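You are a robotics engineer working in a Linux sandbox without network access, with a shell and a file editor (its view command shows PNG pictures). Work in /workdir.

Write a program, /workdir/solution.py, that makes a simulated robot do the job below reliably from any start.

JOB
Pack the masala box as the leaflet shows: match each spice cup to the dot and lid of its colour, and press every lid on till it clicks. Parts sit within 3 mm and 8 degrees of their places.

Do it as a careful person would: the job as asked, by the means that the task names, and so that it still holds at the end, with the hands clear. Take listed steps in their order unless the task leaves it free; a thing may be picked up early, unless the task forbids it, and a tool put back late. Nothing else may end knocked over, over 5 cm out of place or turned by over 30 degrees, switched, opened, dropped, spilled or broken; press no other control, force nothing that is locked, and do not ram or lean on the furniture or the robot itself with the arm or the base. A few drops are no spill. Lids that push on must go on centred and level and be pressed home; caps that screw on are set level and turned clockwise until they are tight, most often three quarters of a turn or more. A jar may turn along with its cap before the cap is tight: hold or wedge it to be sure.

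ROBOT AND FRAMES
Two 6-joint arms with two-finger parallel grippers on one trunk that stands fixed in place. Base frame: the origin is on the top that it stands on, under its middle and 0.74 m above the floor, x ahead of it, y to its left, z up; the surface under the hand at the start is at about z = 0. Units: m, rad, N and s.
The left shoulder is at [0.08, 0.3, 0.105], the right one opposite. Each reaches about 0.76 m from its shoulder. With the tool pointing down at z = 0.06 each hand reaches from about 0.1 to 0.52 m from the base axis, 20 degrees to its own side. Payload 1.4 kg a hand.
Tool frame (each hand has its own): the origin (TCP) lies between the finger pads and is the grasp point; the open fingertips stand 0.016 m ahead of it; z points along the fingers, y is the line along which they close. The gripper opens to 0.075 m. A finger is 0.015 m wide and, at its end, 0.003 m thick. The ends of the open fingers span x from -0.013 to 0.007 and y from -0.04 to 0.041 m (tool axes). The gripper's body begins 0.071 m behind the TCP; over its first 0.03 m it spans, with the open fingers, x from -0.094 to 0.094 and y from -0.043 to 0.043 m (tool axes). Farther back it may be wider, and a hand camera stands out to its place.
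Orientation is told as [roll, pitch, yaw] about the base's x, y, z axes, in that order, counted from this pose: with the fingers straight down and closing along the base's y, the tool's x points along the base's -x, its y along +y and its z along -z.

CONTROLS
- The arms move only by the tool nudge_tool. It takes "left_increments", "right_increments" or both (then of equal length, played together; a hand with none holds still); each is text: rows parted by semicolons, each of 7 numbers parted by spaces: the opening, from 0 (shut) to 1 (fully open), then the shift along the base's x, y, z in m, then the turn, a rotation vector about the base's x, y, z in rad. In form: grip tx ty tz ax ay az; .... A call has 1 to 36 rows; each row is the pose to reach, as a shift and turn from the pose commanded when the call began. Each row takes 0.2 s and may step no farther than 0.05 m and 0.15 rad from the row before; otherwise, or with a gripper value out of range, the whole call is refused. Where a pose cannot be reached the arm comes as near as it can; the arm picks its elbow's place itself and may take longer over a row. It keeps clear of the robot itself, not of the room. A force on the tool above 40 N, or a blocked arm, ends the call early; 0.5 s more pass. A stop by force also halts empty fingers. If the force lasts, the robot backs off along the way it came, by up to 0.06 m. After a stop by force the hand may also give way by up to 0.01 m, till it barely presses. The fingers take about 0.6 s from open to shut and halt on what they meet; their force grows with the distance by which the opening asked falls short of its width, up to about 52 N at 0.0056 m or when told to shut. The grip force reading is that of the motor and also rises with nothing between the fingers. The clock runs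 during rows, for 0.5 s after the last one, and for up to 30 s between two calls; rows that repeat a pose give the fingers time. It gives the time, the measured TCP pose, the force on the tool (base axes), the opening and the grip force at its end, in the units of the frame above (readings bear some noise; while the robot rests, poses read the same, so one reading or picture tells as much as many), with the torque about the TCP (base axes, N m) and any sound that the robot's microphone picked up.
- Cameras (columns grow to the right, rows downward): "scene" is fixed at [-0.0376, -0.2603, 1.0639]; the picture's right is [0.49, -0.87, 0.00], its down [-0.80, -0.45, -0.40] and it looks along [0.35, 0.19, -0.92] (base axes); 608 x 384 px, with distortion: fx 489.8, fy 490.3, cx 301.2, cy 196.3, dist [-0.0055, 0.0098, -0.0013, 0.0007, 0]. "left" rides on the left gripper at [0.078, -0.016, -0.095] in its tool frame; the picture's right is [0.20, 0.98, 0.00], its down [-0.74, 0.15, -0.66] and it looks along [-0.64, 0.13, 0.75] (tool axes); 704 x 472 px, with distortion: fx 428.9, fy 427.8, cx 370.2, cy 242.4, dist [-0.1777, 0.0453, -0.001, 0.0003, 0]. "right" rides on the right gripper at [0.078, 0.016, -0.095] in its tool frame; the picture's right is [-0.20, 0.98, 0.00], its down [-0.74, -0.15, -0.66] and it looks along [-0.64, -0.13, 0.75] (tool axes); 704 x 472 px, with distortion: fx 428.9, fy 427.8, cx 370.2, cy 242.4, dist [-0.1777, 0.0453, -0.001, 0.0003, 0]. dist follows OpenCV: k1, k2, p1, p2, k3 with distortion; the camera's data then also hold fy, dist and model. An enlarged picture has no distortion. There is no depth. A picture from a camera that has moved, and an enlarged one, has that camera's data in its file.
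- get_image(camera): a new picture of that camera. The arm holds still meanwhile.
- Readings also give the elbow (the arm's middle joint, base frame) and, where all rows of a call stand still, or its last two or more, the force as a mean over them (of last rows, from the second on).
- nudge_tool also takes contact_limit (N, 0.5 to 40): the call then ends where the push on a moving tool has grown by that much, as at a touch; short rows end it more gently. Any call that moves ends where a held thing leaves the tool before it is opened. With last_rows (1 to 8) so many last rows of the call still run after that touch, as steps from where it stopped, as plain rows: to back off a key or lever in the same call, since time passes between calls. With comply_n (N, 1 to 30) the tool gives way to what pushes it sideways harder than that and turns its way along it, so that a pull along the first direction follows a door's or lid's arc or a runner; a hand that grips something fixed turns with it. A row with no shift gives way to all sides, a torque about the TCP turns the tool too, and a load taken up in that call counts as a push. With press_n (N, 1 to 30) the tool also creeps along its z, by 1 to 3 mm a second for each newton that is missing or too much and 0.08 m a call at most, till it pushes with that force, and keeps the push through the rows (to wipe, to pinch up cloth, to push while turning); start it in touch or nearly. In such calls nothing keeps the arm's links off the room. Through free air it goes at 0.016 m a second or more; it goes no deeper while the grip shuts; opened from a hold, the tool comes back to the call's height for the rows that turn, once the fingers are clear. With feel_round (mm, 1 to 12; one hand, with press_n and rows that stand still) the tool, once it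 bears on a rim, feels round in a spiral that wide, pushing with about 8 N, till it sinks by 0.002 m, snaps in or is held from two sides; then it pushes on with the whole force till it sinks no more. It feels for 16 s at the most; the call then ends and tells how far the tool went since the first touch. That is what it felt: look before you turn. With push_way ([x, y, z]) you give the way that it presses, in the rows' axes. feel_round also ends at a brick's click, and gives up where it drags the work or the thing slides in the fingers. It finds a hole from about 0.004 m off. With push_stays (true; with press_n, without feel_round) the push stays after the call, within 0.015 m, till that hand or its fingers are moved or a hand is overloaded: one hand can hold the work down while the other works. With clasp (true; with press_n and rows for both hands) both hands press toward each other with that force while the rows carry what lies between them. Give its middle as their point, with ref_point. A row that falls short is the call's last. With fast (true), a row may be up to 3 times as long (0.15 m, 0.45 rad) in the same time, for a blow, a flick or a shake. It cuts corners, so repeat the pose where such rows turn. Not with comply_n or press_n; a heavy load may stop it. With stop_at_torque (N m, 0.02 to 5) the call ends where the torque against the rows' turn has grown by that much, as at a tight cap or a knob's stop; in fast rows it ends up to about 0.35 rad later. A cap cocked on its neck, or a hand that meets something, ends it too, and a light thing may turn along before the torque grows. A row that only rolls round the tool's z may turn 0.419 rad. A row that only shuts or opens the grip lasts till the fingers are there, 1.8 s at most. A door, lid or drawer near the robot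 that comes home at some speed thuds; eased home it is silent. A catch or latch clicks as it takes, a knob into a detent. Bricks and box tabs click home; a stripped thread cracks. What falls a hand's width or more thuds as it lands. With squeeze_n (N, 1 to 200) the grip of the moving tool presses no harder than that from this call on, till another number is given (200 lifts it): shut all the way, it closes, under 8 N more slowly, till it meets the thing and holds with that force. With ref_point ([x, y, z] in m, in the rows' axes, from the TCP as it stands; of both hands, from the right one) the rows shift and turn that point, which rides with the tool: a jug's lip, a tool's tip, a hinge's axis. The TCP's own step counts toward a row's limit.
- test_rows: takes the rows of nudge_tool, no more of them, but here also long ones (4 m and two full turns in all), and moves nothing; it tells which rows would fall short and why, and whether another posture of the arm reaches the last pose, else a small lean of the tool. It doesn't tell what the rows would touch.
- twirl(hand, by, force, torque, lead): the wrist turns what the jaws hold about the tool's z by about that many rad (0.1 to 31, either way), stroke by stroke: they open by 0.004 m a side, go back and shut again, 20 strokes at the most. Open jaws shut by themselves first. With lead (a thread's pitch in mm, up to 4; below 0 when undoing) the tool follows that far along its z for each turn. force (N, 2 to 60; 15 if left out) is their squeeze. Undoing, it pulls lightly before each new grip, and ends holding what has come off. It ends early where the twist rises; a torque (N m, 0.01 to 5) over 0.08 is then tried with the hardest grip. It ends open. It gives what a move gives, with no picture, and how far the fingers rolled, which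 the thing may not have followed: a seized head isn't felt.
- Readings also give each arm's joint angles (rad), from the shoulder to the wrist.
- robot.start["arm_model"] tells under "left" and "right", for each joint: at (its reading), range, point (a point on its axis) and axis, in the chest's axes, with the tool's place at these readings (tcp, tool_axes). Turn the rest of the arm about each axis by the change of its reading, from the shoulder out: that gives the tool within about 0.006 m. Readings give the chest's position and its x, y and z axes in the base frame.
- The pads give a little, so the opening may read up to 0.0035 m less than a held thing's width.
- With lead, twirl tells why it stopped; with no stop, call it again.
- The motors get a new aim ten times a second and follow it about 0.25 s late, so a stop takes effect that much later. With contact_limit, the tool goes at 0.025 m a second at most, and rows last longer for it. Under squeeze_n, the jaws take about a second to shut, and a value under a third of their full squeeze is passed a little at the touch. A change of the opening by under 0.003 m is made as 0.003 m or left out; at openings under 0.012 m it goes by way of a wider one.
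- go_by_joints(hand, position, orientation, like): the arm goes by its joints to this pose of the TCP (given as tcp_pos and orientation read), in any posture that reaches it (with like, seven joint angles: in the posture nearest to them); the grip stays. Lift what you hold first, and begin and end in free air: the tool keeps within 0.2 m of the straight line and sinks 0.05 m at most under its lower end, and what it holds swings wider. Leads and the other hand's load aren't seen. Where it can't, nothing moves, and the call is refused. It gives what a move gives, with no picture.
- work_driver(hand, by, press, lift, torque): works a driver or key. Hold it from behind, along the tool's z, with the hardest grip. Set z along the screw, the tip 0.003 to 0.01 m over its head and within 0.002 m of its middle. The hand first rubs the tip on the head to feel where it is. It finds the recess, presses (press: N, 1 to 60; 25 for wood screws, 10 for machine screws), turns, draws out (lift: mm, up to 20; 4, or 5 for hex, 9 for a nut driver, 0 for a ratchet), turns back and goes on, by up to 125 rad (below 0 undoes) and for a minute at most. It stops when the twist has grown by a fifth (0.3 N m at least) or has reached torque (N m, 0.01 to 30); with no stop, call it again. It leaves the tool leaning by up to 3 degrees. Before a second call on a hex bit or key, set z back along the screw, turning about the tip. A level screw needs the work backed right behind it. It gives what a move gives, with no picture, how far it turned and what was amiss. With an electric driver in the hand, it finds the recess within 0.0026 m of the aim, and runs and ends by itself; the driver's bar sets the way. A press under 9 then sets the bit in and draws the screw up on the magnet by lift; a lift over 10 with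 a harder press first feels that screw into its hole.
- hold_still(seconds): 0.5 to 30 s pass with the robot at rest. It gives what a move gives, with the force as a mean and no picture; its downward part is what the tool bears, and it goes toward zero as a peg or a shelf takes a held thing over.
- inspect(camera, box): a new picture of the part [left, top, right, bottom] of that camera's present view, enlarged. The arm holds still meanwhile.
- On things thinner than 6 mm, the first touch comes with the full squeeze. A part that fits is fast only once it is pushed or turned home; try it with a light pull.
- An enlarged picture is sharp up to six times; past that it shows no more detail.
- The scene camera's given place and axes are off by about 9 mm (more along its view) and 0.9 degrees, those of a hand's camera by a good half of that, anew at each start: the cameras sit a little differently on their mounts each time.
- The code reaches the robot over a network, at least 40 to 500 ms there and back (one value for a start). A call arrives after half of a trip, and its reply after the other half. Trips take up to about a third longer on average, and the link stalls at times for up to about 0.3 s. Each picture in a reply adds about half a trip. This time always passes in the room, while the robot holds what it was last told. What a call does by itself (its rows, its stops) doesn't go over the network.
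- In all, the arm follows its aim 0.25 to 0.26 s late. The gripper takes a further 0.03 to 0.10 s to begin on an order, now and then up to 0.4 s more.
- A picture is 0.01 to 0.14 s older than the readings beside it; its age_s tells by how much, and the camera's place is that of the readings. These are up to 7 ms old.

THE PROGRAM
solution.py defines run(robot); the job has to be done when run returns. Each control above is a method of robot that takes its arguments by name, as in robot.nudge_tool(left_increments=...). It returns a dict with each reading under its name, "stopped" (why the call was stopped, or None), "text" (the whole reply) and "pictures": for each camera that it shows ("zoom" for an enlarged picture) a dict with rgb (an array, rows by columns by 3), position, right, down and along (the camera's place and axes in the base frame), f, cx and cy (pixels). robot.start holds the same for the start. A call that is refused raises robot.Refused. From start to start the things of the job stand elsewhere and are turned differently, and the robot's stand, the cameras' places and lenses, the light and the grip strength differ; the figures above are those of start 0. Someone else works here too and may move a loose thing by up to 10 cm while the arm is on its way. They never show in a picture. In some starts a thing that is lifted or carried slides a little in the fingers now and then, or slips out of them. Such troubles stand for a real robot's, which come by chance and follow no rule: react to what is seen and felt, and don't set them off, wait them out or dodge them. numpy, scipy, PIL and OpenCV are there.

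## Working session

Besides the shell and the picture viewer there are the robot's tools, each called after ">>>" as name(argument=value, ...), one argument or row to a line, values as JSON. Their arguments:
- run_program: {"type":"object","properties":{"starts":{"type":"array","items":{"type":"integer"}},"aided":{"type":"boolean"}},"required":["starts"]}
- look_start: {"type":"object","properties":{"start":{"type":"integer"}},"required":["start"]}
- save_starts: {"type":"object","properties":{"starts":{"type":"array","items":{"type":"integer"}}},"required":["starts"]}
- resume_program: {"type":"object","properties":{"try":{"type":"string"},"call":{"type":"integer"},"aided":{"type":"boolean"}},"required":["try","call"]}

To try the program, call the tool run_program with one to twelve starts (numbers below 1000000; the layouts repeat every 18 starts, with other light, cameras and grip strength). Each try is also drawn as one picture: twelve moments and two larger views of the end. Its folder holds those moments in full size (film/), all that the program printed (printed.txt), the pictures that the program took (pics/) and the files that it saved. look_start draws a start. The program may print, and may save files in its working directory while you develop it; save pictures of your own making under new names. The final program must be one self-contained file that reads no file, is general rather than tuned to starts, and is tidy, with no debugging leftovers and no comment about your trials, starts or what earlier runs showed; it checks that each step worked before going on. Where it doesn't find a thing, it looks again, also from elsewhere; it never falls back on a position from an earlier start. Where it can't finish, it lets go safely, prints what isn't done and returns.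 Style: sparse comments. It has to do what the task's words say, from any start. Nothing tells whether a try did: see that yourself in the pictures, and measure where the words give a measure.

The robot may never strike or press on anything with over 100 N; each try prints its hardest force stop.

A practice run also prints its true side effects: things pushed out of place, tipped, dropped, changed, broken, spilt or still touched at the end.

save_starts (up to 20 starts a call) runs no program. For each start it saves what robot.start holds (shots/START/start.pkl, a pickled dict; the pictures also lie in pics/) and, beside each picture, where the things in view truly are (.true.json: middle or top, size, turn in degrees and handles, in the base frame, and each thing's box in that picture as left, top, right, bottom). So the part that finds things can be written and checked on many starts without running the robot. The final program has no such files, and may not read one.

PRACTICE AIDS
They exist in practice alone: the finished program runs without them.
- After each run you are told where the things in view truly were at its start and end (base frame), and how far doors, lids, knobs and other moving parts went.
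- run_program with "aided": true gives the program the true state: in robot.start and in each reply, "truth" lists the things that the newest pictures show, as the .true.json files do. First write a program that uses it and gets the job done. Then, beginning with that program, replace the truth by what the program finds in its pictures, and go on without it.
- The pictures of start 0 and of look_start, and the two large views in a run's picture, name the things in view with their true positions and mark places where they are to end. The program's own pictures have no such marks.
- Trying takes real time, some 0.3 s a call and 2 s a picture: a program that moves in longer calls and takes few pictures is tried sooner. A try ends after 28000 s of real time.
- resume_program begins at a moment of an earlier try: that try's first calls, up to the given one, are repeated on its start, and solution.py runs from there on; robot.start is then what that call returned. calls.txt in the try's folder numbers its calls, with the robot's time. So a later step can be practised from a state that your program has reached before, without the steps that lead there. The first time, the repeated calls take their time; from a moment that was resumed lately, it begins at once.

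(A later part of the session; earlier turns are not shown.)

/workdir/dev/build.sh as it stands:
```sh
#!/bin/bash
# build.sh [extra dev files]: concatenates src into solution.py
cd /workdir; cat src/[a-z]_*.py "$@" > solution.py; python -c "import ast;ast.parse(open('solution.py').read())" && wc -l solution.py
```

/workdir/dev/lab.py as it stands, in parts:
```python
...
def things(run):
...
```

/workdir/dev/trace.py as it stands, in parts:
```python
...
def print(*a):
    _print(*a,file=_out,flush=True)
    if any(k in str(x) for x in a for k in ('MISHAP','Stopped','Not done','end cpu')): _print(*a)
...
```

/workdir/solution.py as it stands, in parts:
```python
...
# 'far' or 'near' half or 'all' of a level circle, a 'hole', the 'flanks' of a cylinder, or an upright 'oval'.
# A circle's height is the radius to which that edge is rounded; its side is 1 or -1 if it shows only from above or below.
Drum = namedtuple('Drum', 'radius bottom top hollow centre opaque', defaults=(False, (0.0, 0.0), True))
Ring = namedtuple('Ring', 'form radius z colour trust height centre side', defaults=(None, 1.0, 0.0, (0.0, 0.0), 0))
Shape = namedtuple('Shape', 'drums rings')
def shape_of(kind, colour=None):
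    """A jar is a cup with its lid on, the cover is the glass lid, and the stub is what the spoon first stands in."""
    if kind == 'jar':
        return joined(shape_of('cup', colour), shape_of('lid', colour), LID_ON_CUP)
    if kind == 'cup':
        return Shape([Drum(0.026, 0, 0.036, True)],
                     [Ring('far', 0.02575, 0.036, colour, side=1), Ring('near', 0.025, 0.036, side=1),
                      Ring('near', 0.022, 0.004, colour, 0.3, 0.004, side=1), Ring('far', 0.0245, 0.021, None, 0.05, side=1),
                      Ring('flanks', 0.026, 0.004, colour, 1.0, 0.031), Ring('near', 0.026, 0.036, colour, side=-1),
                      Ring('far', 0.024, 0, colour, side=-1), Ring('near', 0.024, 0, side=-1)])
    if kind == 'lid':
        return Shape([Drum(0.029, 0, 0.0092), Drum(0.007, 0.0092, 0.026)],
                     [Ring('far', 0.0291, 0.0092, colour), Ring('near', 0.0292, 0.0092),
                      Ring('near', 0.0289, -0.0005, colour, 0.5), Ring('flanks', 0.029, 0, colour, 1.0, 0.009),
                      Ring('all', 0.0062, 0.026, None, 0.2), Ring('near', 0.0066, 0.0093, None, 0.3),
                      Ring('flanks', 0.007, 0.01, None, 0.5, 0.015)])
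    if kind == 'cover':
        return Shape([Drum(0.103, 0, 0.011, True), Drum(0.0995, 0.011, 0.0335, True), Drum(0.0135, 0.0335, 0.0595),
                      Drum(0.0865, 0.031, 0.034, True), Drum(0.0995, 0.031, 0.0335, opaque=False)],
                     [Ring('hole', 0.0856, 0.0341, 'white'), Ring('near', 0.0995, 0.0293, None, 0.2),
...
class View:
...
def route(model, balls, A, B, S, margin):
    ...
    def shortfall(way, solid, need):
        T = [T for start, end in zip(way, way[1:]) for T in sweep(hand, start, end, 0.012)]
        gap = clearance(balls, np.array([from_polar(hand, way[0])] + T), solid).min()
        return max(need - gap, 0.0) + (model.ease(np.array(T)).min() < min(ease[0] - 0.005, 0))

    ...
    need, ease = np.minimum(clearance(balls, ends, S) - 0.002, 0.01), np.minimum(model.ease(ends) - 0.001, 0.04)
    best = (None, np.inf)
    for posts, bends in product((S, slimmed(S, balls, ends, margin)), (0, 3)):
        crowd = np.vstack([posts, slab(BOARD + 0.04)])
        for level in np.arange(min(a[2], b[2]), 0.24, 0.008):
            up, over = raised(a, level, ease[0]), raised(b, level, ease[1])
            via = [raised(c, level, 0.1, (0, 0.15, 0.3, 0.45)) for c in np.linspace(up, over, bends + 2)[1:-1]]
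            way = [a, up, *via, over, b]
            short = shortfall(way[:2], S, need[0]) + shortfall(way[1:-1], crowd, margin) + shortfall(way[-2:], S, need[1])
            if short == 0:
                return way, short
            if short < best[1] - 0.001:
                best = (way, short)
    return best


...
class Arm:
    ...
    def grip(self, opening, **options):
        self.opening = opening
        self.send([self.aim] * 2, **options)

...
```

```bash
cd /workdir && sed -n 830,1290p solution.py
```

```text
def body_of(name):
    return joined(shape_of('spoon'), shape_of('stub')) if name[0] == 'spoon' else shape_of(*name)


def middle_of(name, T):
    return apply(T, MIDDLE[name[0]] * UP)


def overlap(a, b):
    reach = [shape_of(s.name[0]).drums[0].radius for s in (a, b)]
    return norm((middle_of(a.name, a.T) - middle_of(b.name, b.T))[:2]) < max(reach) + 0.2 * min(reach)


class World:
    def __init__(self, box):
        self.box = box
        self.fixed = fixtures(box)
        self.low, self.high = box[:2, 3] - [0.35, 0.55], box[:2, 3] + [0.2, 0.55]
        self.surveyed = False
        self.packed, self.closed, self.play = set(), set(), {}
        self.sightings = []
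        self.loose, self.last_seen, self.handled = {}, {}, set()
        self.cells = grid(*[np.arange(a, b, 0.005) for a, b in zip(self.low, self.high)])
        self.ground = 0.0

    def solids(self, without=None):
        loose = [solids(body_of(name), T) for name, T in self.loose.items() if name != without]
        inside = [solids(shape_of(*name), self.goal(name)) for name in self.packed if name != without]
        return np.vstack([self.fixed, solids(shape_of('box'), self.box), *loose, *inside])

    def obstacles(self, without=None):
        return np.vstack([self.solids(without), slab(0.005 if self.surveyed else TALLEST)])

    def goal(self, name, box=None):
        play = self.play.get(name[1], 0) if name[0] == 'lid' else 0
        return (self.box if box is None else box) @ shift(*place_of(name) + play)

    def see_play(self, view, box, others):
        """Notes how far each open cup stands from the middle of its seat."""
        for name in self.packed:
            if name[0] == 'cup' and ('lid', name[1]) not in self.packed:
                seat = self.goal(name, box)
                found = fit(view, shape_of(*name), seat, 0.003, (0.002, 0.002, 0.0003),
                            others=np.vstack([self.solids(name), others]))
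                if found.seen > 0.65 and found.quality > 0.45:
                    self.play[name[1]] = np.clip((inv(seat) @ found.T)[:3, 3], -0.002, 0.002) * [1, 1, 0]

    def leads(self, view):
        """Names and places that are worth a fit in this picture; a part that was handled may lie in or on the box."""
        for name in PARTS:
            if name[0] == 'lid' and name in self.handled - self.packed and name[1] not in self.closed:
                yield name, middle_of(name, self.goal(name))
        area = (self.low, self.high)
        found = [((kind, c), p) for c in COLOURS if ('lid', c) not in self.packed for p in spots(view, c, *area)
                 for kind in (['jar'] if c in self.closed else ['cup', 'lid'])]
        found += [(('cover', None), p) for p in cover_spots(view, *area)]
        found += [(('spoon', None), np.r_[p[:2], BOARD + MIDDLE['spoon']]) for p in spoon_spots(view, *area)]
        for name, p in found:
            for foot in (0, 0.008, 0.04) if name in self.handled else (0,):
                q = view.level(p, BOARD + foot + MIDDLE[name[0]])
                if name not in self.packed and (norm(q[:2] - self.box[:2, 3]) < 0.11) == (foot > 0):
                    yield name, q

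    def credible(self, name, f):
        """Whether a fit is good and leaves the part clear of what else is there. In the box, edges are many and faint."""
        point, middle = np.zeros((1, 4)), shift(*middle_of(name, f.T))
        if name[1] and norm((middle - self.box)[:2, 3]) < 0.1:
            inside = np.vstack([NOTHING, *(solids(shape_of(*other), self.goal(other)) for other in self.packed)])
            return f.quality > 0.35 and f.seen > 0.35 and f.proof > 0.2 and clearance(point, middle, inside) > -0.005
        good = f.quality > (0.3 if name[0] == 'spoon' else 0.42) and f.seen > 0.35
        return good and clearance(point, middle, self.fixed[1:]) > 0.005

    def observe(self, view, reach, wanted=None):
        """Fits the loose parts within reach of a camera and updates the sightings; returns the wanted part's fit."""
        def in_range(p):
            return norm(p - view.eye) < reach and view.sees(p[None])[0] and not hidden(p[None], view.eye, self.fixed, 0)

        old = [s for s in self.sightings if in_range(middle_of(s.name, s.T))]
        tasks = [(s.name, middle_of(s.name, s.T), s) for s in old]
        for name, p in self.leads(view):
            if in_range(p) and not any(name == other and norm(p - q) < 0.02 for other, q, _ in tasks):
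                tasks.append((name, p, None))
        self.sightings = [s for s in self.sightings if not any(s is o for o in old)]
        S, fits = self.solids(), []
        for name, p, before in tasks:
            others = S[norm(S[:, :2] - p[:2]) > (0.07 if name[0] == 'cover' else 0.035)]
            f = match(view, name, p, others, before and before.T, name in self.handled)
            new = Sighting(name, f.T, f.proof, f.proof / norm(p - view.eye) ** 2)
            good = self.credible(name, f)
            if good and name == wanted:
                fits.append(f)
            if before and good and overlap(new, before):
                faded = before._replace(sharpness=0.7 * before.sharpness)
                sharper = max(new, faded, key=lambda s: s.sharpness)
                self.sightings.append(sharper._replace(proof=0.7 * before.proof + new.proof))
                continue
            if good:
                self.sightings.append(new)
            if before and outline(view, body_of(name), before.T, others).seen < 0.7:
                self.sightings.append(before)
        self.resolve()
        self.map_ground(view)
        fits = [f for f in fits if wanted in self.loose and norm((f.T - self.loose[wanted])[:3, 3]) < 0.02]
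        return max(fits, key=lambda f: f.proof, default=None)

    def resolve(self):
        """Of sightings that exclude each other, the best proven one counts."""
        chosen = []
        for s in sorted(self.sightings, key=lambda s: -s.proof):
            if s.name not in self.packed and not any(s.name == c.name or overlap(s, c) for c in chosen):
                chosen.append(s)
        self.loose = {s.name: s.T for s in chosen}
        self.last_seen.update({name: T[:3, 3] for name, T in self.loose.items()})

    def forget(self, name):
        gone = Sighting(name, self.loose[name], 0, 0) if name in self.loose else None
        self.sightings = [s for s in self.sightings if s.name != name and not (gone and overlap(s, gone))]
        self.resolve()

    def expect(self, name, T):
        self.forget(name)
        self.sightings.append(Sighting(name, T, 1.0, 0.0))
        self.resolve()

    def pack(self, name):
        self.forget(name)
        self.packed |= {('cup', name[1]), ('lid', name[1])} if name[0] == 'jar' else {name}

    def unpack(self, name):
        """Counts a cup or jar as loose again, about where it belongs."""
        self.packed.discard(('cup', name[1]))
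        if name[0] == 'jar':
            self.closed.add(name[1])
            self.forget(('lid', name[1]))
        self.handled.add(name)
        self.expect(name, self.goal(name))

    def map_ground(self, view):
        """Notes where the bare board and the bare table show."""
        maps = [top_view(view, [view.odds[k]], self.low, self.high, z, 0.005)[0][0] for k, z in SURFACES]
        self.ground = np.maximum(self.ground, maps)

    def still_free(self, view, spot, name, others):
        """Whether a part's spot looks bare; if not, it is struck off the map."""
        radius = shape_of(*name).drums[0].radius
        pts = spot[:3, 3] + radius * np.array([p for p in grid(*[np.linspace(-1, 1, 13)] * 2, [0]) if norm(p) <= 1])
        pts = pts[view.sees(pts) & ~hidden(pts, view.eye, np.vstack([self.solids(), others]), 0.004)]
        if len(pts) < 10 or sample(view.odds[len(PAINTS):].max(0), view.project(pts)).mean() > 0.6:
            return True
        self.ground[:, (norm(self.cells - spot[:2, 3]) < radius).reshape(self.ground.shape[1:])] = 0
        return False

    def free_spots(self, name):
        """Level places where a part can stand with room around it."""
        radius, S = shape_of(name[0]).drums[0].radius, self.solids(name)
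        S = S[(S[:, 8] > 0.006) & (S[:, 5] > 0.5)]
        room = (norm(self.cells[:, None] - S[:, :2]) - S[:, 6]).min(1) - radius
        found = []
        for seen, (_, z) in zip(self.ground, SURFACES):
            ok = (cv2.filter2D(seen, -1, disc(radius + 0.012, 0.005)).ravel() > 0.9) & (room > 0.012)
            found.append(np.c_[self.cells[ok], np.full(ok.sum(), z), room[ok]])
        return np.vstack(found)


# ---------------------------------------------------------------- moving an arm

class Mishap(Exception):
    """A step went wrong in a way that a fresh look may mend."""


Load = namedtuple('Load', 'name T')
Photo = namedtuple('Photo', 'picture joints width')
ROWS = 18


class Link:
    """The robot, with its latest readings."""

    def __init__(self, robot):
        self.robot, self.reply, self.clicks = robot, robot.start, 0

    def act(self, control, **arguments):
        try:
            self.reply = getattr(self.robot, control)(**arguments)
        except self.robot.Refused as refusal:
            raise Mishap('a move was refused (%s)' % refusal) from refusal
        self.clicks += any(row.startswith('heard') and ('snap' in row or 'click' in row)
                           for row in self.reply['text'].splitlines())
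        return self.reply

    def picture(self, camera):
        return self.robot.get_image(camera=camera)['pictures'][camera]


class Arm:
    def __init__(self, link, hand):
        self.link, self.hand = link, hand
        self.model, self.mount, self.grey = Model(hand), MOUNT[hand], GREY
        self.opening, self.load = OPEN, None
        # The reading that the present command stands for; the rows of a call count from it.
        self.aim = self.reading

    @property
    def reading(self):
        return read_pose(self.link.reply, self.hand)

    @property
    def joints(self):
        return ik(self.hand, self.reading)

    @property
    def T(self):
        return self.model.tool(self.joints)

    @property
    def width(self):
        return self.link.reply[self.hand + '_width']

    @property
    def lean(self):
        axis = self.load.T[:3, 2]
        return np.array([np.arctan2(-axis[0], -axis[2]), np.arcsin(axis[1])])

    def held(self):
        return solids(shape_of(*self.load.name), self.T @ self.load.T) if self.load else NOTHING

    def balls(self):
        if self.load is None:
            return hull(self.hand, self.opening)
        return np.vstack([hull(self.hand, self.width), skin(self.load.name[0], self.load.T)])

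    def aims(self, poses):
        """The readings at which the tool is truly in these poses."""
        aims = [fk(self.hand, self.model.joints(T)) for T in poses]
        if not np.isfinite(aims).all():
            raise Mishap('a pose is out of reach')
        return aims

    def rows(self, aims):
        moves = [between(self.aim, T) for A, B in zip([self.aim] + aims, aims) for T in line(A, B, 0.048, 0.125)]
        text = '; '.join(' '.join('%.5f' % v for v in (self.opening / OPEN, *x[3:], *x[:3])) for x in moves)
        return {self.hand + '_increments': text}

    def reaches(self, poses):
        return 'fall short' not in self.link.robot.test_rows(**self.rows(self.aims(poses)))['text']

    def send(self, aims, **options):
        """Plays rows and returns why they stopped, if they did. Half of a small miss is put down to chance."""
        stopped = self.link.act('nudge_tool', **self.rows(aims), **options)['stopped']
        miss = between(aims[-1], self.reading)
        self.aim = moved(aims[-1], miss if stopped or norm(miss[3:]) > 0.004 else miss / 2)
        if self.load and not self.holds():
            raise Mishap('it slipped out of the fingers')
        return stopped

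    def follow(self, poses):
        for first in range(0, len(poses), ROWS):
            stopped = self.send(self.aims(poses[first:first + ROWS]))
            if stopped:
                raise Mishap('the hand was %s' % stopped)

    def touch(self, T):
        """Bears down lightly, and returns the height that is left above a pose."""
        self.send([self.aim] * 8, press_n=5, push_way=[0, 0, -1])
        return self.T[2, 3] - T[2, 3]

    def press(self, force):
        """Pushes straight down, then takes most of the push off again."""
        if not self.send([self.aim] * 12, press_n=force, push_way=[0, 0, -1]):
            self.send([lifted(self.aim, 0.006), lifted(self.aim, 0.012)])

    def lower(self, T, force):
        """Goes down to a pose until something is felt, and returns the height that is left."""
        aims = self.aims(line(self.T, T, 0.003))
        while aims and not self.send(aims[:ROWS], contact_limit=force):
            aims = aims[ROWS:]
        return self.T[2, 3] - T[2, 3]

    def holds(self):
        reply, grip = self.link.reply, GRIPS[self.load.name[0]]
        return self.width > 0.4 * grip.width and reply[self.hand + '_grasp_force'] > 3 and 'left the tool' not in reply['text']

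    def glide(self, T, step=0.015):
        self.follow(line(self.T, T, step))

    def settle(self, T, point=np.zeros(3), within=0.0007, tries=3):
        """Corrects what friction and sag have left at a point (tool axes), and returns the distance that remains."""
        for tried in range(tries + 1):
            gap = norm(apply(self.T, point) - apply(T, point))
            if tried == tries or gap < within and norm(between(self.T, T)[:3]) < 0.015:
                return gap
            self.follow([T])

    def way_to(self, T, S, margin=0.022, land=True):
        """The poses of a free way to T, or to a pose above it; None if there is none."""
        corners, short = route(self.model, self.balls(), self.T, T, S, margin)
        if short > 0.7 * margin:
            return None
        poses = []
        for a, b in zip(corners, corners[1:] if land else corners[1:-1]):
            if norm(b - a) > 1e-6:
                poses += poses[-1:] + sweep(self.hand, a, b, 0.03 if self.load else 0.04)
        return poses

    def travel(self, T, S, land=True):
        poses = self.way_to(T, S, land=land)
        if poses is None:
            raise Mishap('there is no free way')
        self.follow(poses)

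    def grip(self, opening, **options):
        self.opening = opening
        self.send([self.aim] * 2, **options)

    def snap(self):
        return self.develop(Photo(self.link.picture(self.hand), self.joints, self.width))

    def develop(self, photo):
        view = View(photo.picture)
        view.photo, view.T = photo, self.model.tool(photo.joints) @ self.mount
        view.mask_fingers(self.mount, photo.width)
        classify(view, self.grey)
        return view

    def viewpoint(self, target, S, distance, slant, turn):
        """The cost and pose of a free view of the target from about this distance and slant, turned by about turn."""
        ray = self.mount[:3, :3] @ unit([0, -0.17, 1])
        ways = grid(np.arange(-1.75, 1.8, 0.25), np.arange(-0.4, 0.65, 0.1), [0.7, 0.85, 1, 1.15, 1.4, 1.7])
        R = np.array([tool_axes(heading(self.hand, target) + yaw, pitch) for yaw, pitch, _ in ways])
        T = np.tile(np.eye(4), (len(ways), 1, 1))
        T[:, :3, :3], T[:, :3, 3] = R, target - (R @ ray) * distance * ways[:, 2:] - R @ self.mount[:3, 3]
        cost = abs(np.arccos(-(R @ ray)[:, 2]) - slant) + 1.5 * abs(ways[:, 2] - 1) + 0.5 * abs(ways[:, 0] - turn)
        order = [k for k, ease in zip(np.argsort(cost), self.model.ease(T[np.argsort(cost)])) if ease > 0.1]
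        balls = hull(self.hand, OPEN)
        return next(((cost[k], T[k]) for k in order if clearance(balls, T[k], S) > 0.025), (np.inf, None))

    def outlooks(self, cells, S):
        """Free poses high over the table, and how well each shows each point of a grid."""
        ways = grid(np.arange(0.14, 0.45, 0.06), np.arange(-1.2, 1.3, 0.2), [0.15, 0.19], np.arange(-1.5, 1.6, 0.5),
                    [-0.3, 0, 0.3], [0])
        poses = np.array([from_polar(self.hand, c) for c in ways])
        poses = poses[self.model.ease(poses) > 0.1]
        poses = poses[clearance(hull(self.hand, OPEN), poses, S) > 0.025]
        view, screens = View(self.link.robot.start['pictures'][self.hand]), S[(S[:, 6] > 0.05) & (S[:, 6] < 1)]
        view.mask_fingers(self.mount, OPEN)
        pts, shown = cells.reshape(-1, 3), []
        for T in poses:
            view.T = T @ self.mount
            sharp = view.sees(pts) * ramp(norm(pts - view.eye), 0.5, 0.33)
            sharp[sharp > 0] *= ~hidden(pts[sharp > 0], view.eye, screens, 0)
            shown.append(cv2.erode(sharp.reshape(cells.shape[:2]), np.ones((3, 3))).ravel())
        return poses, np.array(shown)

    def rest_pose(self):
        side = SIDE[self.hand]
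        return pose(tool_axes(0.7 * side, 0.15), [0.26, 0.47 * side, 0.17])


# ---------------------------------------------------------------- choosing grasps

# height: of the pads on the part; approach, release: openings; hover, entry: heights over the part's place;
# slide: how freely a picture may move the part between the pads.
Grip = namedtuple('Grip', 'height width approach release squeeze hover entry slide')
GRIPS = {'cup': Grip(0.024, 0.052, 0.07, 0.057, 25, 0.046, 0.009, 0.006),
         'lid': Grip(0.0195, 0.014, 0.036, 0.028, 40, 0.014, 0.009, 0.006),
         'jar': Grip(0.0485, 0.014, 0.036, 0.028, 200, 0.046, 0.009, 0.006),
         'cover': Grip(0.046, 0.027, 0.05, 0.045, 200, 0.02, 0.012, 0.006),
         'spoon': Grip(0.078, 0.025, 0.045, 0.042, 20, 0.033, 0.028, 0.00005)}
LEANS = np.radians(grid([-72, -58, -45, -32, -20, -8, 5, 13, 20, 26, 32, 42, 52, 64, 78], [0]))
SPOON_LEANS = np.radians(grid([-8, 2, 12, 22], [-24, -12, 0, 12, 24]))
STANDING = np.radians([-30, 38])
LOOK = shift(0, 0, -0.055)
Plan = namedtuple('Plan', 'cost arm lean yaw spot', defaults=(None,) * 4)


def grasp(kind, yaw, lean):
    """The tool's pose in a part's axes; lean is its pitch and roll."""
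    R = rz(yaw) @ rx(lean[1]) @ tool_axes(0, lean[0])
    return pose(R, GRIPS[kind].height * UP - R @ PAD)


def first_lift(kind):
    return 0.032 if kind == 'spoon' else 0.018


def rate(arm, kind, P, S, leans, hover=None, shunned=()):
    """For each lean, the cost and the yaw of the best way to take a part at P, or to lower it there from hover."""
    grip, facing = GRIPS[kind], heading(arm.hand, P[:3, 3]) - np.arctan2(P[1, 0], P[0, 0])
    span = 110 if tilt(P) < 0.7 else 180
    yaws = np.zeros(1) if kind == 'spoon' else facing + np.radians(np.arange(-span, span + 1, 10))
    T = np.array([[P @ grasp(kind, yaw, lean) for yaw in yaws] for lean in leans])
    if hover is None:
        ease = arm.model.ease(np.array([T, lifted(T, first_lift(kind)), T @ LOOK])).min(0)
        checks = [(grip.approach, T), (grip.approach, T @ shift(0, 0, -0.02)), (OPEN, T @ LOOK)]
    else:
        ease = arm.model.ease(np.array([T, lifted(T, max(hover, 0.022))])).min(0)
        checks = [(grip.release, T), (grip.release, lifted(T, 0.015))]
    room, ok = np.full(ease.shape, -1.0), ease > 0.02
    if ok.any():
        room[ok] = np.min([clearance(hull(arm.hand, width), poses[ok], S) for width, poses in checks], 0)
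    cost = (3 * ramp(ease, 0.2, 0.02) ** 2 + 4 * ramp(room, 0.01, 0.001) ** 2 + 0.3 * abs(yaws - facing)
            + 2 * norm(leans - [0.25, 0])[:, None])
    for hand, bad in shunned:
        alike = (norm(T[..., :3, 3] - bad[:3, 3]) < 0.02) & ((T[..., :3, :3] * bad[:3, :3]).sum((-1, -2)) > 2.85)
        cost += 3 * alike * (hand == arm.hand)
    cost[room <= 0.001] = np.inf
    return cost.min(1), yaws[cost.argmin(1)]


def rate_place(world, arm, name, leans):
    """A hand that leans far over tends to shove the box as it presses a lid."""
    cost, yaw = rate(arm, name[0], world.goal(name), world.obstacles(name), leans, GRIPS[name[0]].hover)
    cost += 4 * (name[0] == 'lid') * ramp(leans[:, 0], 0.48, 0.55)
    return np.where((leans[:, 0] > -0.25) & (leans[:, 0] < STANDING[1]), cost, np.inf), yaw


def rate_spot(world, arm, name, leans, spot):
    """A steeply held part is set down leaning a little, and rights itself."""
    return rate(arm, name[0], spot, world.obstacles(name), np.clip(leans, *STANDING), 0.02)


def likely_spots(world, name, arms, near, count=6):
    """A few free spots, well apart, that these arms reach easily."""
    free = world.free_spots(name)
    rank = ramp(free[:, 3], 0.05, 0.012) + norm(free[:, :2] - near[:2]) + norm(free[:, :2] - world.box[:2, 3])
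    for arm in arms:
        rank += 10 * np.maximum(abs(norm(free[:, :2] - [0.06, 0.3 * SIDE[arm.hand]]) - 0.32) - 0.08, 0)
    for _ in range(min(count, len(free))):
        spot = shift(*free[rank.argmin(), :3])
        rank[norm(free[:, :2] - spot[:2, 3]) < 0.04] += 100
        yield spot


def make_plan(world, arms, name, shunned):
    """The best grasp that takes a part to its place or, failing that, to a spot from which one does."""
    kind, P, S = name[0], world.loose[name], world.obstacles(name)
    leans = SPOON_LEANS if kind == 'spoon' else LEANS
    picks = {arm: rate(arm, kind, P, S, leans, None, shunned) for arm in arms}
    places = {arm: rate_place(world, arm, name, leans)[0] for arm in arms}

    def best(arm, after, spot=None):
        cost = picks[arm][0] + after
        return Plan(cost.min(), arm, leans[cost.argmin()], picks[arm][1][cost.argmin()], spot)

    plans = [best(arm, places[arm]) for arm in arms]
    giver, taker = min(arms, key=lambda arm: picks[arm][0].min()), min(arms, key=lambda arm: places[arm].min())
    least = picks[giver][0].min() + places[taker].min() + 3
    if kind != 'spoon' and min(plan.cost for plan in plans) > least:
        for near in {giver, taker}:
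            for spot in likely_spots(world, name, {giver, near}, P[:3, 3], 4):
                onward = (rate(taker, kind, spot, S, leans)[0] + places[taker]).min()
                plans.append(best(giver, rate_spot(world, giver, name, leans, spot)[0] + min(onward, 12) + 2, spot))
    return min(plans, key=lambda plan: plan.cost)


# ---------------------------------------------------------------- getting to know the table

Shot = namedtuple('Shot', 'arm joints tool fit')
ANYWHERE = np.array([[0.15, -0.5], [0.65, 0.5]])
# Distance, slant and turns of the calibration pictures, for one attempt after another.
```

```bash
cd /workdir && sed -n 1290,1797p solution.py
```

```text
# Distance, slant and turns of the calibration pictures, for one attempt after another.
FIRST_LOOKS = [(0.23, 0.6, (-1.2, 0, 1.2)), (0.27, 0.45, (-0.9, -0.3, 0.3, 0.9)), (0.2, 0.7, (-1.5, -0.5, 0.5, 1.5))]


def on_board(T):
    return pose(rz(np.arctan2(T[1, 0], T[0, 0])), [*T[:2, 3], BOARD])


def spot_box(view, low, high, packed=(), others=NOTHING):
    """The box's fit, searched for over an area. A hand's camera may be nearer or farther than its readings say."""
    score, T = find_box(view, low, high, packed)
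    if score < 2:
        return Fit(T)
    if norm(T[:3, 3] - view.eye) > 0.6:
        return fit(view, box_shape(packed), T, 0.02, (0.01, 0.01, 0.003), (3, 2, 1.5, 1.2), others)
    starts = [shift(*nearer * (view.eye - T[:3, 3])) @ T for nearer in (0, -0.05, 0.05, 0.1, 0.15)]
    fits = [fit(view, box_shape(packed), start, 0.1, 0.02, (8, 6, 4, 3, 2, 1.5, 1.2), others) for start in starts]
    return max(fits, key=lambda f: f.quality + 0.02 * (f is fits[0]))


def calibrate(arms, shots, box):
    """Fits the arms' models and the box's pose to all pictures of the box; returns that pose and the shots that agree."""
    noise = np.diag(np.repeat([0.001, 0.0004], 3) ** 2)
    weights = [np.linalg.inv(np.linalg.cholesky(np.linalg.inv(s.fit.info + np.eye(6)) + noise)) for s in shots]

    def unpack(x):
        models = {arm: Model(arm.hand, Model.MEAN + Model.SPREAD * y) for arm, y in zip(arms, x[3:].reshape(2, -1))}
        return moved(box, 0.01 * np.r_[0, 0, x[:3], 0]), models

    def misfit(x):
        T, models = unpack(x)
        gaps = [w @ between(s.fit.T, s.tool @ inv(models[s.arm].tool(s.joints)) @ T) for s, w in zip(shots, weights)]
        return np.r_[np.ravel(gaps), x[3:]]

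    result = least_squares(misfit, np.zeros(3 + 2 * len(Model.MEAN)), loss='soft_l1', f_scale=2)
    box, models = unpack(result.x)
    for arm in arms:
        arm.model = models[arm]
    return box, [s for k, s in enumerate(shots) if abs(result.fun[6 * k:6 * k + 6]).max() < 8]


class Scout:
    def __init__(self, robot):
        self.link = Link(robot)
        self.arms = [Arm(self.link, hand) for hand in SIDE]
        self.out = set(self.arms)
        self.world = None
        self.search = None
        self.first_looks = cycle(FIRST_LOOKS)

    def obstacles(self):
        return self.world.obstacles() if self.world else slab(TALLEST)

    def clear(self, keep=None):
        """Takes the hands, all but one, to their resting places."""
        for arm in self.arms:
            if arm in self.out and arm is not keep:
                arm.travel(arm.rest_pose(), self.obstacles())
        self.out = {keep}

    def look(self, arm, T):
        """A picture from this pose, or None if there is no way to it."""
        if T is None:
            return None
        self.clear(arm)
        arm.opening = OPEN
        way = arm.way_to(T, self.obstacles())
        if way is None:
            return None
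        arm.follow(way)
        return arm.snap()

    def viewpoint(self, target, distance, slant, turn=0.0):
        """The hand that best shows a target, and its pose."""
        found = {arm: arm.viewpoint(np.asarray(target), self.obstacles(), distance, slant, turn) for arm in self.arms}
        arm = min(self.arms, key=lambda arm: found[arm][0] + 0.3 * (arm not in self.out))
        return arm, found[arm][1]

    def tour(self, count, near=None):
        """Hands and poses that show the table between them, the surroundings of a point first."""
        world = self.world
        xs, ys = (np.arange(a, b, 0.02) for a, b in zip(world.low, world.high))
        cells = grid(xs, ys, [0.03])
        off = abs(cells[:, :2] - world.box[:2, 3] - BOARD_MIDDLE) - BOARD_HALF
        interest = ramp(off.max(1), 0.1, 0.0) ** 2 * (norm(cells[:, :2] - world.box[:2, 3]) > 0.1)
        if near is not None:
            interest += 6 * np.exp(-0.5 * (norm(cells[:, :2] - near[:2]) / 0.08) ** 2)
        options = [arm.outlooks(cells.reshape(len(xs), -1, 3), self.obstacles()) for arm in self.arms]
        arms = [arm for arm, (poses, _) in zip(self.arms, options) for _ in poses]
        poses, shown = (np.concatenate(column) for column in zip(*options))
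        stops = []
        for _ in range(count):
            k = np.argmax(shown @ interest)
            stops.append((arms[k], poses[k]))
            interest *= 1 - 0.9 * shown[k]
            shown[norm(poses[:, :3, 3] - poses[k, :3, 3]) < 0.06] *= 0.5
        return stops

    def box_pictures(self, afar):
        if afar and self.world is None:
            yield View(self.link.robot.start['pictures']['scene'])
        if afar:
            self.clear()
            yield View(self.link.picture('scene'))
        for y in (-0.1, 0.1, 0.3, -0.3):
            yield self.look(*self.viewpoint([0.4, y, BOARD], 0.33, 0.6))

    def search_box(self, packed=(), afar=True):
        """Only a camera that looks into the box from high enough can tell it from loose parts."""
        for view in filter(None, self.box_pictures(afar)):
            classify(view, find_grey([view]))
            found = spot_box(view, *ANYWHERE, packed)
            if found.quality > 0.45 and found.seen > 0.6 and unit(view.eye - found.T[:3, 3])[2] > 0.45:
                return on_board(found.T)
        raise Mishap('the box is not to be seen')

    def survey(self):
        """Calibrates both hands on the box and takes stock of the parts. A second attempt leaves the scene camera out."""
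        for arm in self.arms:
            arm.model = Model(arm.hand)
        first, self.world = self.world is None, None
        self.world = world = World(self.search_box(afar=first))
        shots, photos, (distance, slant, turns) = [], {}, next(self.first_looks)
        for arm in sorted(self.arms, key=lambda arm: SIDE[arm.hand] * world.box[1, 3]):
            stops = [arm.viewpoint(world.box[:3, 3], self.obstacles(), distance, slant, turn)[1] for turn in turns]
            photos[arm] = [view.photo for T in stops if (view := self.look(arm, T))]
            shots = self.learn(arm, photos[arm], shots)
        stops = self.tour(24)
        for arm, T in sorted(stops[:8], key=lambda stop: (stop[0] not in self.out, abs(stop[1][1, 3]))):
            if view := self.look(arm, T):
                photos[arm].append(view.photo)
        for arm in self.arms:
            shots = self.learn(arm, photos[arm], shots)
        world.fixed = fixtures(world.box)
        for arm in self.arms:
            for photo in photos[arm]:
                world.observe(arm.develop(photo), 0.5)
        self.search = stops[8:]
        for name in PARTS:
            self.find(name)
        world.surveyed = True

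    def learn(self, arm, photos, shots):
        """Calibrates a hand's camera and arm from its photos, and returns the shots with its own renewed."""
        if len(photos) < 2:
            raise Mishap('a hand has no view of the box')
        views = [View(photo.picture) for photo in photos[:4]]
        arm.mount, arm.grey = find_mount(arm.hand, views), find_grey(views)
        centre = self.world.box[:2, 3]
        fits = [spot_box(arm.develop(photo), centre - 0.08, centre + 0.08) for photo in photos]
        mine = [Shot(arm, photo.joints, arm.model.tool(photo.joints), f) for photo, f in zip(photos, fits)
                if f.quality > 0.5 and f.seen > 0.5]
        self.world.box, shots = calibrate(self.arms, [s for s in shots if s.arm is not arm] + mine, self.world.box)
        if sum(s.arm is arm for s in shots) < 2:
            raise Mishap('the pictures of the box do not agree')
        return shots

    def see_box(self, view, others=NOTHING):
        """The box's pose as this picture shows it, or None."""
        world, shape = self.world, box_shape(self.world.packed)
        others = np.vstack([others, *(solids(body_of(name), T) for name, T in world.loose.items())])

        def better(old, T):
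            new = fit(view, shape, T, (0.004, 0.004, 0.012), (0.003, 0.003, 0.0015), others=others)
            return new if new.seen > 0.07 and new.quality > old.quality else old

        found = better(Fit(world.box), world.box)
        if found.quality < 0.42:
            found = better(found, slide_match(view, shape, world.box, 0.02, others)[1])
        if found.quality < 0.33:
            wide = spot_box(view, world.box[:2, 3] - 0.13, world.box[:2, 3] + 0.13, world.packed, others)
            found = better(found, on_board(wide.T))
        for _ in range(2):
            if norm((found.T - world.box)[:2, 3]) > 0.0015:
                found = better(found, on_board(found.T))
        if found.quality < 0.28 or found.quality < 0.5 - found.seen:
            return None
        world.box = on_board(found.T)
        world.see_play(view, found.T, others)
        return found.T

    def find_box_again(self):
        for turn in (0, 0.8, -0.8):
            view = self.look(*self.viewpoint(self.world.box[:3, 3] + 0.02 * UP, 0.26, 0.5, turn))
            if view and self.see_box(view) is not None:
                return view
            if turn > 0:
                self.world.box = self.search_box(self.world.packed)
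        raise Mishap('the box is not to be seen')

    def find(self, name):
        """Looks for a part whose place isn't known: where it was last, then all over. A search that has
        turned up a false lead goes on where it left off."""
        world, last = self.world, self.world.last_seen.get(name)
        if name not in world.loose and self.search is None:
            self.search = [] if last is None else [self.viewpoint(last, 0.26, 0.45, turn) for turn in (0, 0.8, -0.8)]
            self.search += self.tour(16, last)
        while name not in world.loose and self.search:
            view = self.look(*self.search.pop(0))
            if view:
                world.observe(view, 0.5, name)
        return name in world.loose


# ---------------------------------------------------------------- the job

STEPS = [PARTS[:1], PARTS[1:7], PARTS[7:14], PARTS[14:15], PARTS[15:]]
MOST_LEAN = {'cup': 0.08, 'jar': 0.08, 'lid': 0.08, 'cover': 0.04, 'spoon': 0.13}


def levelled(T, height):
    """A pose without a lean too slight to be told, kept in place at this height."""
    lean = rot(unit(np.cross(UP, T[:3, 2])) * tilt(T))
    R = T[:3, :3] if tilt(T) > 0.06 else lean.T @ T[:3, :3]
    return pose(R, apply(T, height * UP) - height * R[:, 2])


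def sits(found, name, box):
    """Whether a fit shows a part in its place. Cups and the spoon have some play there."""
    off = inv(box @ shift(*place_of(name))) @ found.T
    gap = apply(off, 0.025 * UP) - 0.025 * UP
    return found.quality > 0.3 and norm(gap[:2]) < 0.004 and abs(gap[2]) < 0.003 and tilt(off) < MOST_LEAN[name[0]]


def title(name):
    return 'the ' + ('%s %s' % name[::-1] if name[1] else 'glass lid' if name[0] == 'cover' else name[0])


class Job(Scout):
    def __init__(self, robot):
        super().__init__(robot)
        self.tried, self.shunned = [], []
        self.origin, self.delivered = None, False

    def sight(self, name):
        """Brings a hand before a part and looks at it; returns the plan and the pose in which to grasp."""
        world, kind, grip = self.world, name[0], GRIPS[name[0]]
        for _ in range(4):
            plan = make_plan(world, self.arms, name, self.shunned)
            if plan.cost == np.inf:
                world.forget(name)
                raise Mishap('no hand reaches it')
            arm, hold = plan.arm, grasp(kind, plan.yaw, plan.lean)
            planned = world.loose[name] @ hold
            self.tried = [(arm.hand, planned)]
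            self.clear(arm)
            arm.opening = OPEN
            arm.travel(planned @ LOOK, world.obstacles())
            found = world.observe(arm.snap(), 0.25, name)
            if found is None:
                raise Mishap('it is not where it was')
            world.expect(name, levelled(found.T, grip.height))
            T = world.loose[name] @ hold
            gap, room = between(planned, T), clearance(hull(arm.hand, grip.approach), T, world.obstacles(name))
            if norm(gap[3:]) < 0.012 and norm(gap[:3]) < 0.2 and room > 0.001 and arm.model.ease(T) > 0.01:
                return plan, T
        raise Mishap('its place stays uncertain')

    def take(self, name):
        plan, T = self.sight(name)
        arm, kind, grip = plan.arm, name[0], GRIPS[name[0]]
        before, after = T @ shift(0, 0, -0.02), lifted(T, first_lift(kind))
        if not arm.reaches([before, T, after]):
            raise Mishap('the robot is in its own way')
        arm.opening = grip.approach
        arm.glide(before)
        arm.glide(T, 0.007)
        if arm.settle(T, within=0.001) > 0.003:
            raise Mishap('the hand does not get there')
        arm.grip(0.0, squeeze_n=grip.squeeze)
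        if abs(arm.width - grip.width) > 0.005:
            raise Mishap('the grasp missed')
        arm.load = Load(name, inv(grasp(kind, 0, plan.lean)))
        self.origin, self.search = self.world.loose[name], None
        self.world.handled.add(name)
        self.world.forget(name)
        arm.glide(after, 0.008)
        self.see_load(arm, arm.snap())
        return plan

    def see_load(self, arm, view, others=NOTHING):
        name = arm.load.name
        found = match_held(view, shape_of(*name), arm.T, arm.T @ arm.load.T, GRIPS[name[0]].slide, others)
        if found.quality > 0.3:
            arm.load = arm.load._replace(T=inv(arm.T) @ found.T)
        return found

    def line_up(self, arm, spot=None):
        """Hovers the load over its place, or over a spot, and returns the tool's pose that sets it there."""
        world, name = self.world, arm.load.name
        hover = GRIPS[name[0]].hover if spot is None else first_lift(name[0])
        goal, yaw, close = world.goal(name) if spot is None else spot, 0.0, False

        def aim():
            excess = arm.lean[0] - np.clip(arm.lean[0], *STANDING)
            rise = shape_of(*name).drums[0].radius * abs(np.sin(excess))
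            return goal @ pose(rz(yaw) @ ry(excess), rise * UP) @ inv(arm.load.T)

        for _ in range(6):
            if close:
                arm.glide(lifted(aim(), hover), 0.01)
            else:
                (cost,), (yaw,) = (rate_place(world, arm, name, arm.lean[None]) if spot is None else
                                   rate_spot(world, arm, name, arm.lean[None], spot))
                if cost == np.inf:
                    raise Mishap('it cannot be set there as it is held')
                arm.travel(lifted(aim(), hover), world.obstacles(), land=False)
            before, view = aim(), arm.snap()
            self.see_load(arm, view)
            if spot is None:
                box = self.see_box(view, arm.held())
                if box is None:
                    raise Mishap('the box is not where it was')
                goal = world.goal(name, box)
            elif not (close or name[0] == 'spoon' or world.still_free(view, spot, name, arm.held())):
                raise Mishap('the spot is taken')
            jump = between(before, aim())
            if close and norm(jump[3:]) < 0.003 and norm(jump[:3]) < 0.05:
                return aim()
            close = norm(jump[3:]) < 0.02 and norm(jump[:3]) < 0.1
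        raise Mishap('it does not stay lined up')

    def let_go(self, arm):
        grip, arm.load = GRIPS[arm.load.name[0]], None
        arm.grip(grip.release)
        arm.glide(lifted(arm.T, 0.022), 0.008)

    def set_down(self, arm, spot):
        name = arm.load.name
        arm.lower(lifted(self.line_up(arm, spot), -0.0005), 12)
        self.world.expect(name, spot)
        self.let_go(arm)

    def put_in(self, arm, T):
        """Takes the load the last of its way to the tool's pose T; returns whether it got there."""
        name, clicks = arm.load.name, self.link.clicks
        if name[0] in ('lid', 'cover'):
            if arm.touch(T) > 0.0035 and self.link.clicks == clicks:
                return False
            for force in (28, 30):
                arm.press(force)
                if self.link.clicks > clicks:
                    return True
            return False
        if arm.lower(lifted(T, -0.0005), 12) > 0.004:
            return False
        if name[0] != 'spoon':
            return True
        view = arm.snap()
        box = self.see_box(view, arm.held())
        return box is not None and sits(self.see_load(arm, view, solids(shape_of('box'), box)), name, box)

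    def seat(self, arm):
        """Puts the load in its place, lets go and returns a picture of it."""
        name, grip = arm.load.name, GRIPS[arm.load.name[0]]
        for _ in range(3):
            T = self.line_up(arm)
            entry = lifted(T, grip.entry)
            arm.glide(entry, 0.008)
            if arm.settle(entry, arm.load.T[:3, 3], tries=4) < 0.002 and self.put_in(arm, T):
                break
            arm.glide(lifted(T, grip.hover), 0.008)
        else:
            raise Mishap('it does not go in')
        self.delivered = True
        self.world.expect(name, self.world.goal(name))
        self.let_go(arm)
        arm.opening = OPEN
        arm.glide(arm.T @ shift(0, 0, -0.035))
        return arm.snap()

    def confirm(self, name, view):
        """Whether a part shows in its place, in this picture or else from another side."""
        world, p = self.world, self.world.goal(name)[:3, 3] + 0.02 * UP
        slide = (0.005, 0.005, 0.0003 if name[0] == 'spoon' else 0.005)
        for turn in (None, 0.0, 0.9, -0.9):
            view = view if turn is None else self.look(*self.viewpoint(p, 0.22, 0.55, turn))
            box = self.see_box(view) if view else None
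            if box is not None:
                found = fit(view, shape_of(*name), box @ shift(*place_of(name)), (0.1, 0.1, 0.02), slide,
                            (6, 4, 3, 2, 1.5, 1.2), world.solids(name))
                if sits(found, name, box):
                    return True
        return False

    def put_aside(self, arm):
        """Sets the load down on a free spot or, failing that, where it was taken from."""
        name = arm.load.name
        self.see_load(arm, arm.snap())
        spots = [] if name[0] == 'spoon' else list(likely_spots(self.world, name, [arm], arm.T[:3, 3], 10))
        for spot in sorted(spots, key=lambda s: rate_spot(self.world, arm, name, arm.lean[None], s)[0][0])[:3]:
            try:
                return self.set_down(arm, spot)
            except Mishap:
                if not (arm.load and arm.holds()):
                    raise
        return self.set_down(arm, self.origin)

    def recover(self):
        """Frees the hands: what is still held is set down, and an empty hand backs off."""
        for arm in self.out - {None}:
            if arm.load and not arm.holds():
                self.world.last_seen[arm.load.name] = np.r_[arm.T[:2, 3], BOARD]
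                arm.load = None
            if arm.load is None and arm.opening == 0:
                arm.grip(min(OPEN, arm.width + 0.008))
            backs = [lifted(arm.T, h) for h in (0.04, 0.03, 0.02, 0.01)] + [arm.T @ LOOK]
            backs = [T for T in backs if arm.model.ease(T) > 0]
            if backs and arm.T[2, 3] < 0.11:
                arm.glide(backs[0], 0.008)
            if arm.load:
                self.put_aside(arm)

    def next_part(self, name):
        """What has to move for a part to be packed: a lid's cup goes first, and the two stay together once closed."""
        cup = ('cup', name[1])
        if name[1] in self.world.closed:
            return 'jar', name[1]
        return cup if name[1] and cup not in self.world.packed else name

    def check_cup(self, lid, view):
        """A lid that had to be put aside may have upset its cup."""
        world, cup = self.world, ('cup', lid[1])
        if lid in world.handled and lid in world.loose and cup in world.packed and not self.confirm(cup, view):
            world.unpack(cup)

    def pack(self, name):
        """Brings one part to its place, over a free spot if need be; returns what stands in the way, if anything."""
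        world, trouble, clicks = self.world, None, self.link.clicks
        self.shunned, self.search, self.delivered = [], None, False
        for _ in range(10):
            try:
                view = None
                if trouble:
                    self.recover()
                    view = self.find_box_again()
                    if name[0] == 'lid' and not self.delivered:
                        self.check_cup(name, view)
                part, trouble = self.next_part(name), None
                if not self.delivered:
                    if not self.find(part):
                        return 'it is nowhere to be seen'
                    plan = self.take(part)
                    if plan.spot is not None:
                        self.set_down(plan.arm, plan.spot)
                        continue
                    view = self.seat(plan.arm)
                sitting, clicked = self.confirm(part, view), self.link.clicks > clicks
                self.delivered = clicked and part[0] == 'cover'
                if not sitting:
                    if clicked and part[0] == 'lid':
                        world.unpack(('jar', part[1]))
                    raise Mishap('it does not sit right')
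                world.pack(part)
                if name in world.packed:
                    return None
            except Mishap as mishap:
                self.shunned += self.tried
                self.tried, trouble = [], str(mishap)
        return trouble or 'no hand brings it to its place'

    def persist(self, step):
        """Tries a step a few times; returns what stands in the way, if anything."""
        trouble = None
        for _ in range(3):
            try:
                self.recover()
                return step()
            except Mishap as mishap:
                trouble = str(mishap)
        return trouble

    def pack_all(self):
        for step in STEPS:
            troubles = {}
            for name in step + step:
                if name not in self.world.packed:
                    troubles[name] = self.persist(lambda: self.pack(name))
            troubles = ['%s: %s' % (title(name), trouble) for name, trouble in troubles.items() if trouble]
            if troubles:
                return '; '.join(troubles)
        return None

    def withdraw(self):
        """Clears the hands. A load for which there is no free spot is lowered where it is until it rests."""
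        trouble = self.persist(self.clear)
        for arm in self.arms:
            if arm.load:
                try:
                    arm.lower(lifted(arm.T, 0.01 - arm.T[2, 3]), 8)
                    self.let_go(arm)
                except Mishap:
                    pass
                trouble = self.persist(self.clear)
        return trouble

    def run(self):
        trouble = self.persist(self.survey) or self.pack_all()
        if trouble:
            left = [title(name) for name in PARTS if not self.world or name not in self.world.packed]
            print('Not done: %s. Stopped because of %s.' % (', '.join(left), trouble))
        trouble = self.withdraw()
        if trouble:
            print('Not done: the hands are not clear, as %s.' % trouble)


def run(robot):
    Job(robot).run()
```

```bash
cd /workdir && python - <<'E'
import ast,re,collections
src=open('solution.py').read()
t=ast.parse(src)
names=collections.Counter(re.findall(r'[A-Za-z_]\w*',src))
defs=set()
for n in ast.walk(t):
    if isinstance(n,(ast.FunctionDef,ast.ClassDef)): defs.add(n.name)
for n in t.body:
    if isinstance(n,ast.Assign):
        for x in ast.walk(n):
            if isinstance(x,ast.Name) and isinstance(x.ctx,ast.Store): defs.add(x.id)
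    if isinstance(n,(ast.Import,ast.ImportFrom)):
        defs|={(a.asname or a.name) for a in n.names}
print('unused:',[d for d in defs if names[d]<2])
for f in ast.walk(t):
    if isinstance(f,ast.FunctionDef):
        st={x.id for x in ast.walk(f) if isinstance(x,ast.Name) and isinstance(x.ctx,ast.Store)}|{a.arg for a in f.args.args}
        ld={x.id for x in ast.walk(f) if isinstance(x,ast.Name) and isinstance(x.ctx,ast.Load)}
        u=st-ld-{'_','self'}
        if u: print(f.name,u)
print('long:',[(i+1,len(l)) for i,l in enumerate(src.splitlines()) if len(l)>120])
print(re.findall(r'open\(|truth|pickle|print\(|sleep',src))
E
```

```text
unused: []
long: [(194, 122), (207, 125), (816, 122), (895, 122), (1111, 127), (1311, 122), (1407, 122)]
['print(', 'print(']
```

```bash
cd /workdir && cp solution.py tmp/before_tidy.py && python - <<'E'
import sys; sys.path.insert(0,'dev')
import glob
def rep(old,new):
    hits=[f for f in glob.glob('src/*.py') if old in open(f).read()]
    assert len(hits)==1,(old,hits)
    s=open(hits[0]).read(); assert s.count(old)==1
    open(hits[0],'w').write(s.replace(old,new))
rep("""# A circle's height is the radius to which that edge is rounded; its side is 1 or -1 if it shows only from above or below.
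""","""# A circle's height is the radius to which that edge is rounded; its side is 1 or -1 if it shows only from above
# or only from below.
""")
rep("""                      Ring('near', 0.022, 0.004, colour, 0.3, 0.004, side=1), Ring('far', 0.0245, 0.021, None, 0.05, side=1),
                      Ring('flanks', 0.026, 0.004, colour, 1.0, 0.031), Ring('near', 0.026, 0.036, colour, side=-1),
                      Ring('far', 0.024, 0, colour, side=-1), Ring('near', 0.024, 0, side=-1)])
""","""                      Ring('near', 0.022, 0.004, colour, 0.3, 0.004, side=1),
                      Ring('far', 0.0245, 0.021, None, 0.05, side=1), Ring('flanks', 0.026, 0.004, colour, 1.0, 0.031),
                      Ring('near', 0.026, 0.036, colour, side=-1), Ring('far', 0.024, 0, colour, side=-1),
                      Ring('near', 0.024, 0, side=-1)])
""")
rep("""            short = shortfall(way[:2], S, need[0]) + shortfall(way[1:-1], crowd, margin) + shortfall(way[-2:], S, need[1])
""","""            short = (shortfall(way[:2], S, need[0]) + shortfall(way[1:-1], crowd, margin)
                     + shortfall(way[-2:], S, need[1]))
""")
rep('''"""Whether a fit is good and leaves the part clear of what else is there. In the box, edges are many and faint."""''',
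    '''"""Whether a fit is good and leaves the part clear of other things. In the box, edges are many and faint."""''')
rep("""        return self.width > 0.4 * grip.width and reply[self.hand + '_grasp_force'] > 3 and 'left the tool' not in reply['text']
""","""        return (self.width > 0.4 * grip.width and reply[self.hand + '_grasp_force'] > 3
                and 'left the tool' not in reply['text'])
""")
rep('''"""Fits the arms' models and the box's pose to all pictures of the box; returns that pose and the shots that agree."""''',
    '''"""Fits the arms' models and the box's pose to all pictures of it; returns that pose and the shots that agree."""''')
rep('''"""Calibrates both hands on the box and takes stock of the parts. A second attempt leaves the scene camera out."""''',
    '''"""Calibrates both hands on the box and takes stock of the parts. A retry leaves the scene camera out."""''')
E
dev/build.sh && python - <<'E'
import ast
def strip(p):
    t=ast.parse(open(p).read())
    for n in ast.walk(t):
        if isinstance(n,(ast.FunctionDef,ast.ClassDef,ast.Module)) and ast.get_docstring(n): n.body[0].value.value=''
    return ast.dump(t)
print('same code:',strip('/workdir/solution.py')==strip('/workdir/tmp/before_tidy.py'))
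print([(i+1,len(l)) for i,l in enumerate(open('/workdir/solution.py').read().splitlines()) if len(l)>120])
E
cp solution.py tmp/final_043.py
```

```text
1801 solution.py
same code: True
[]
```

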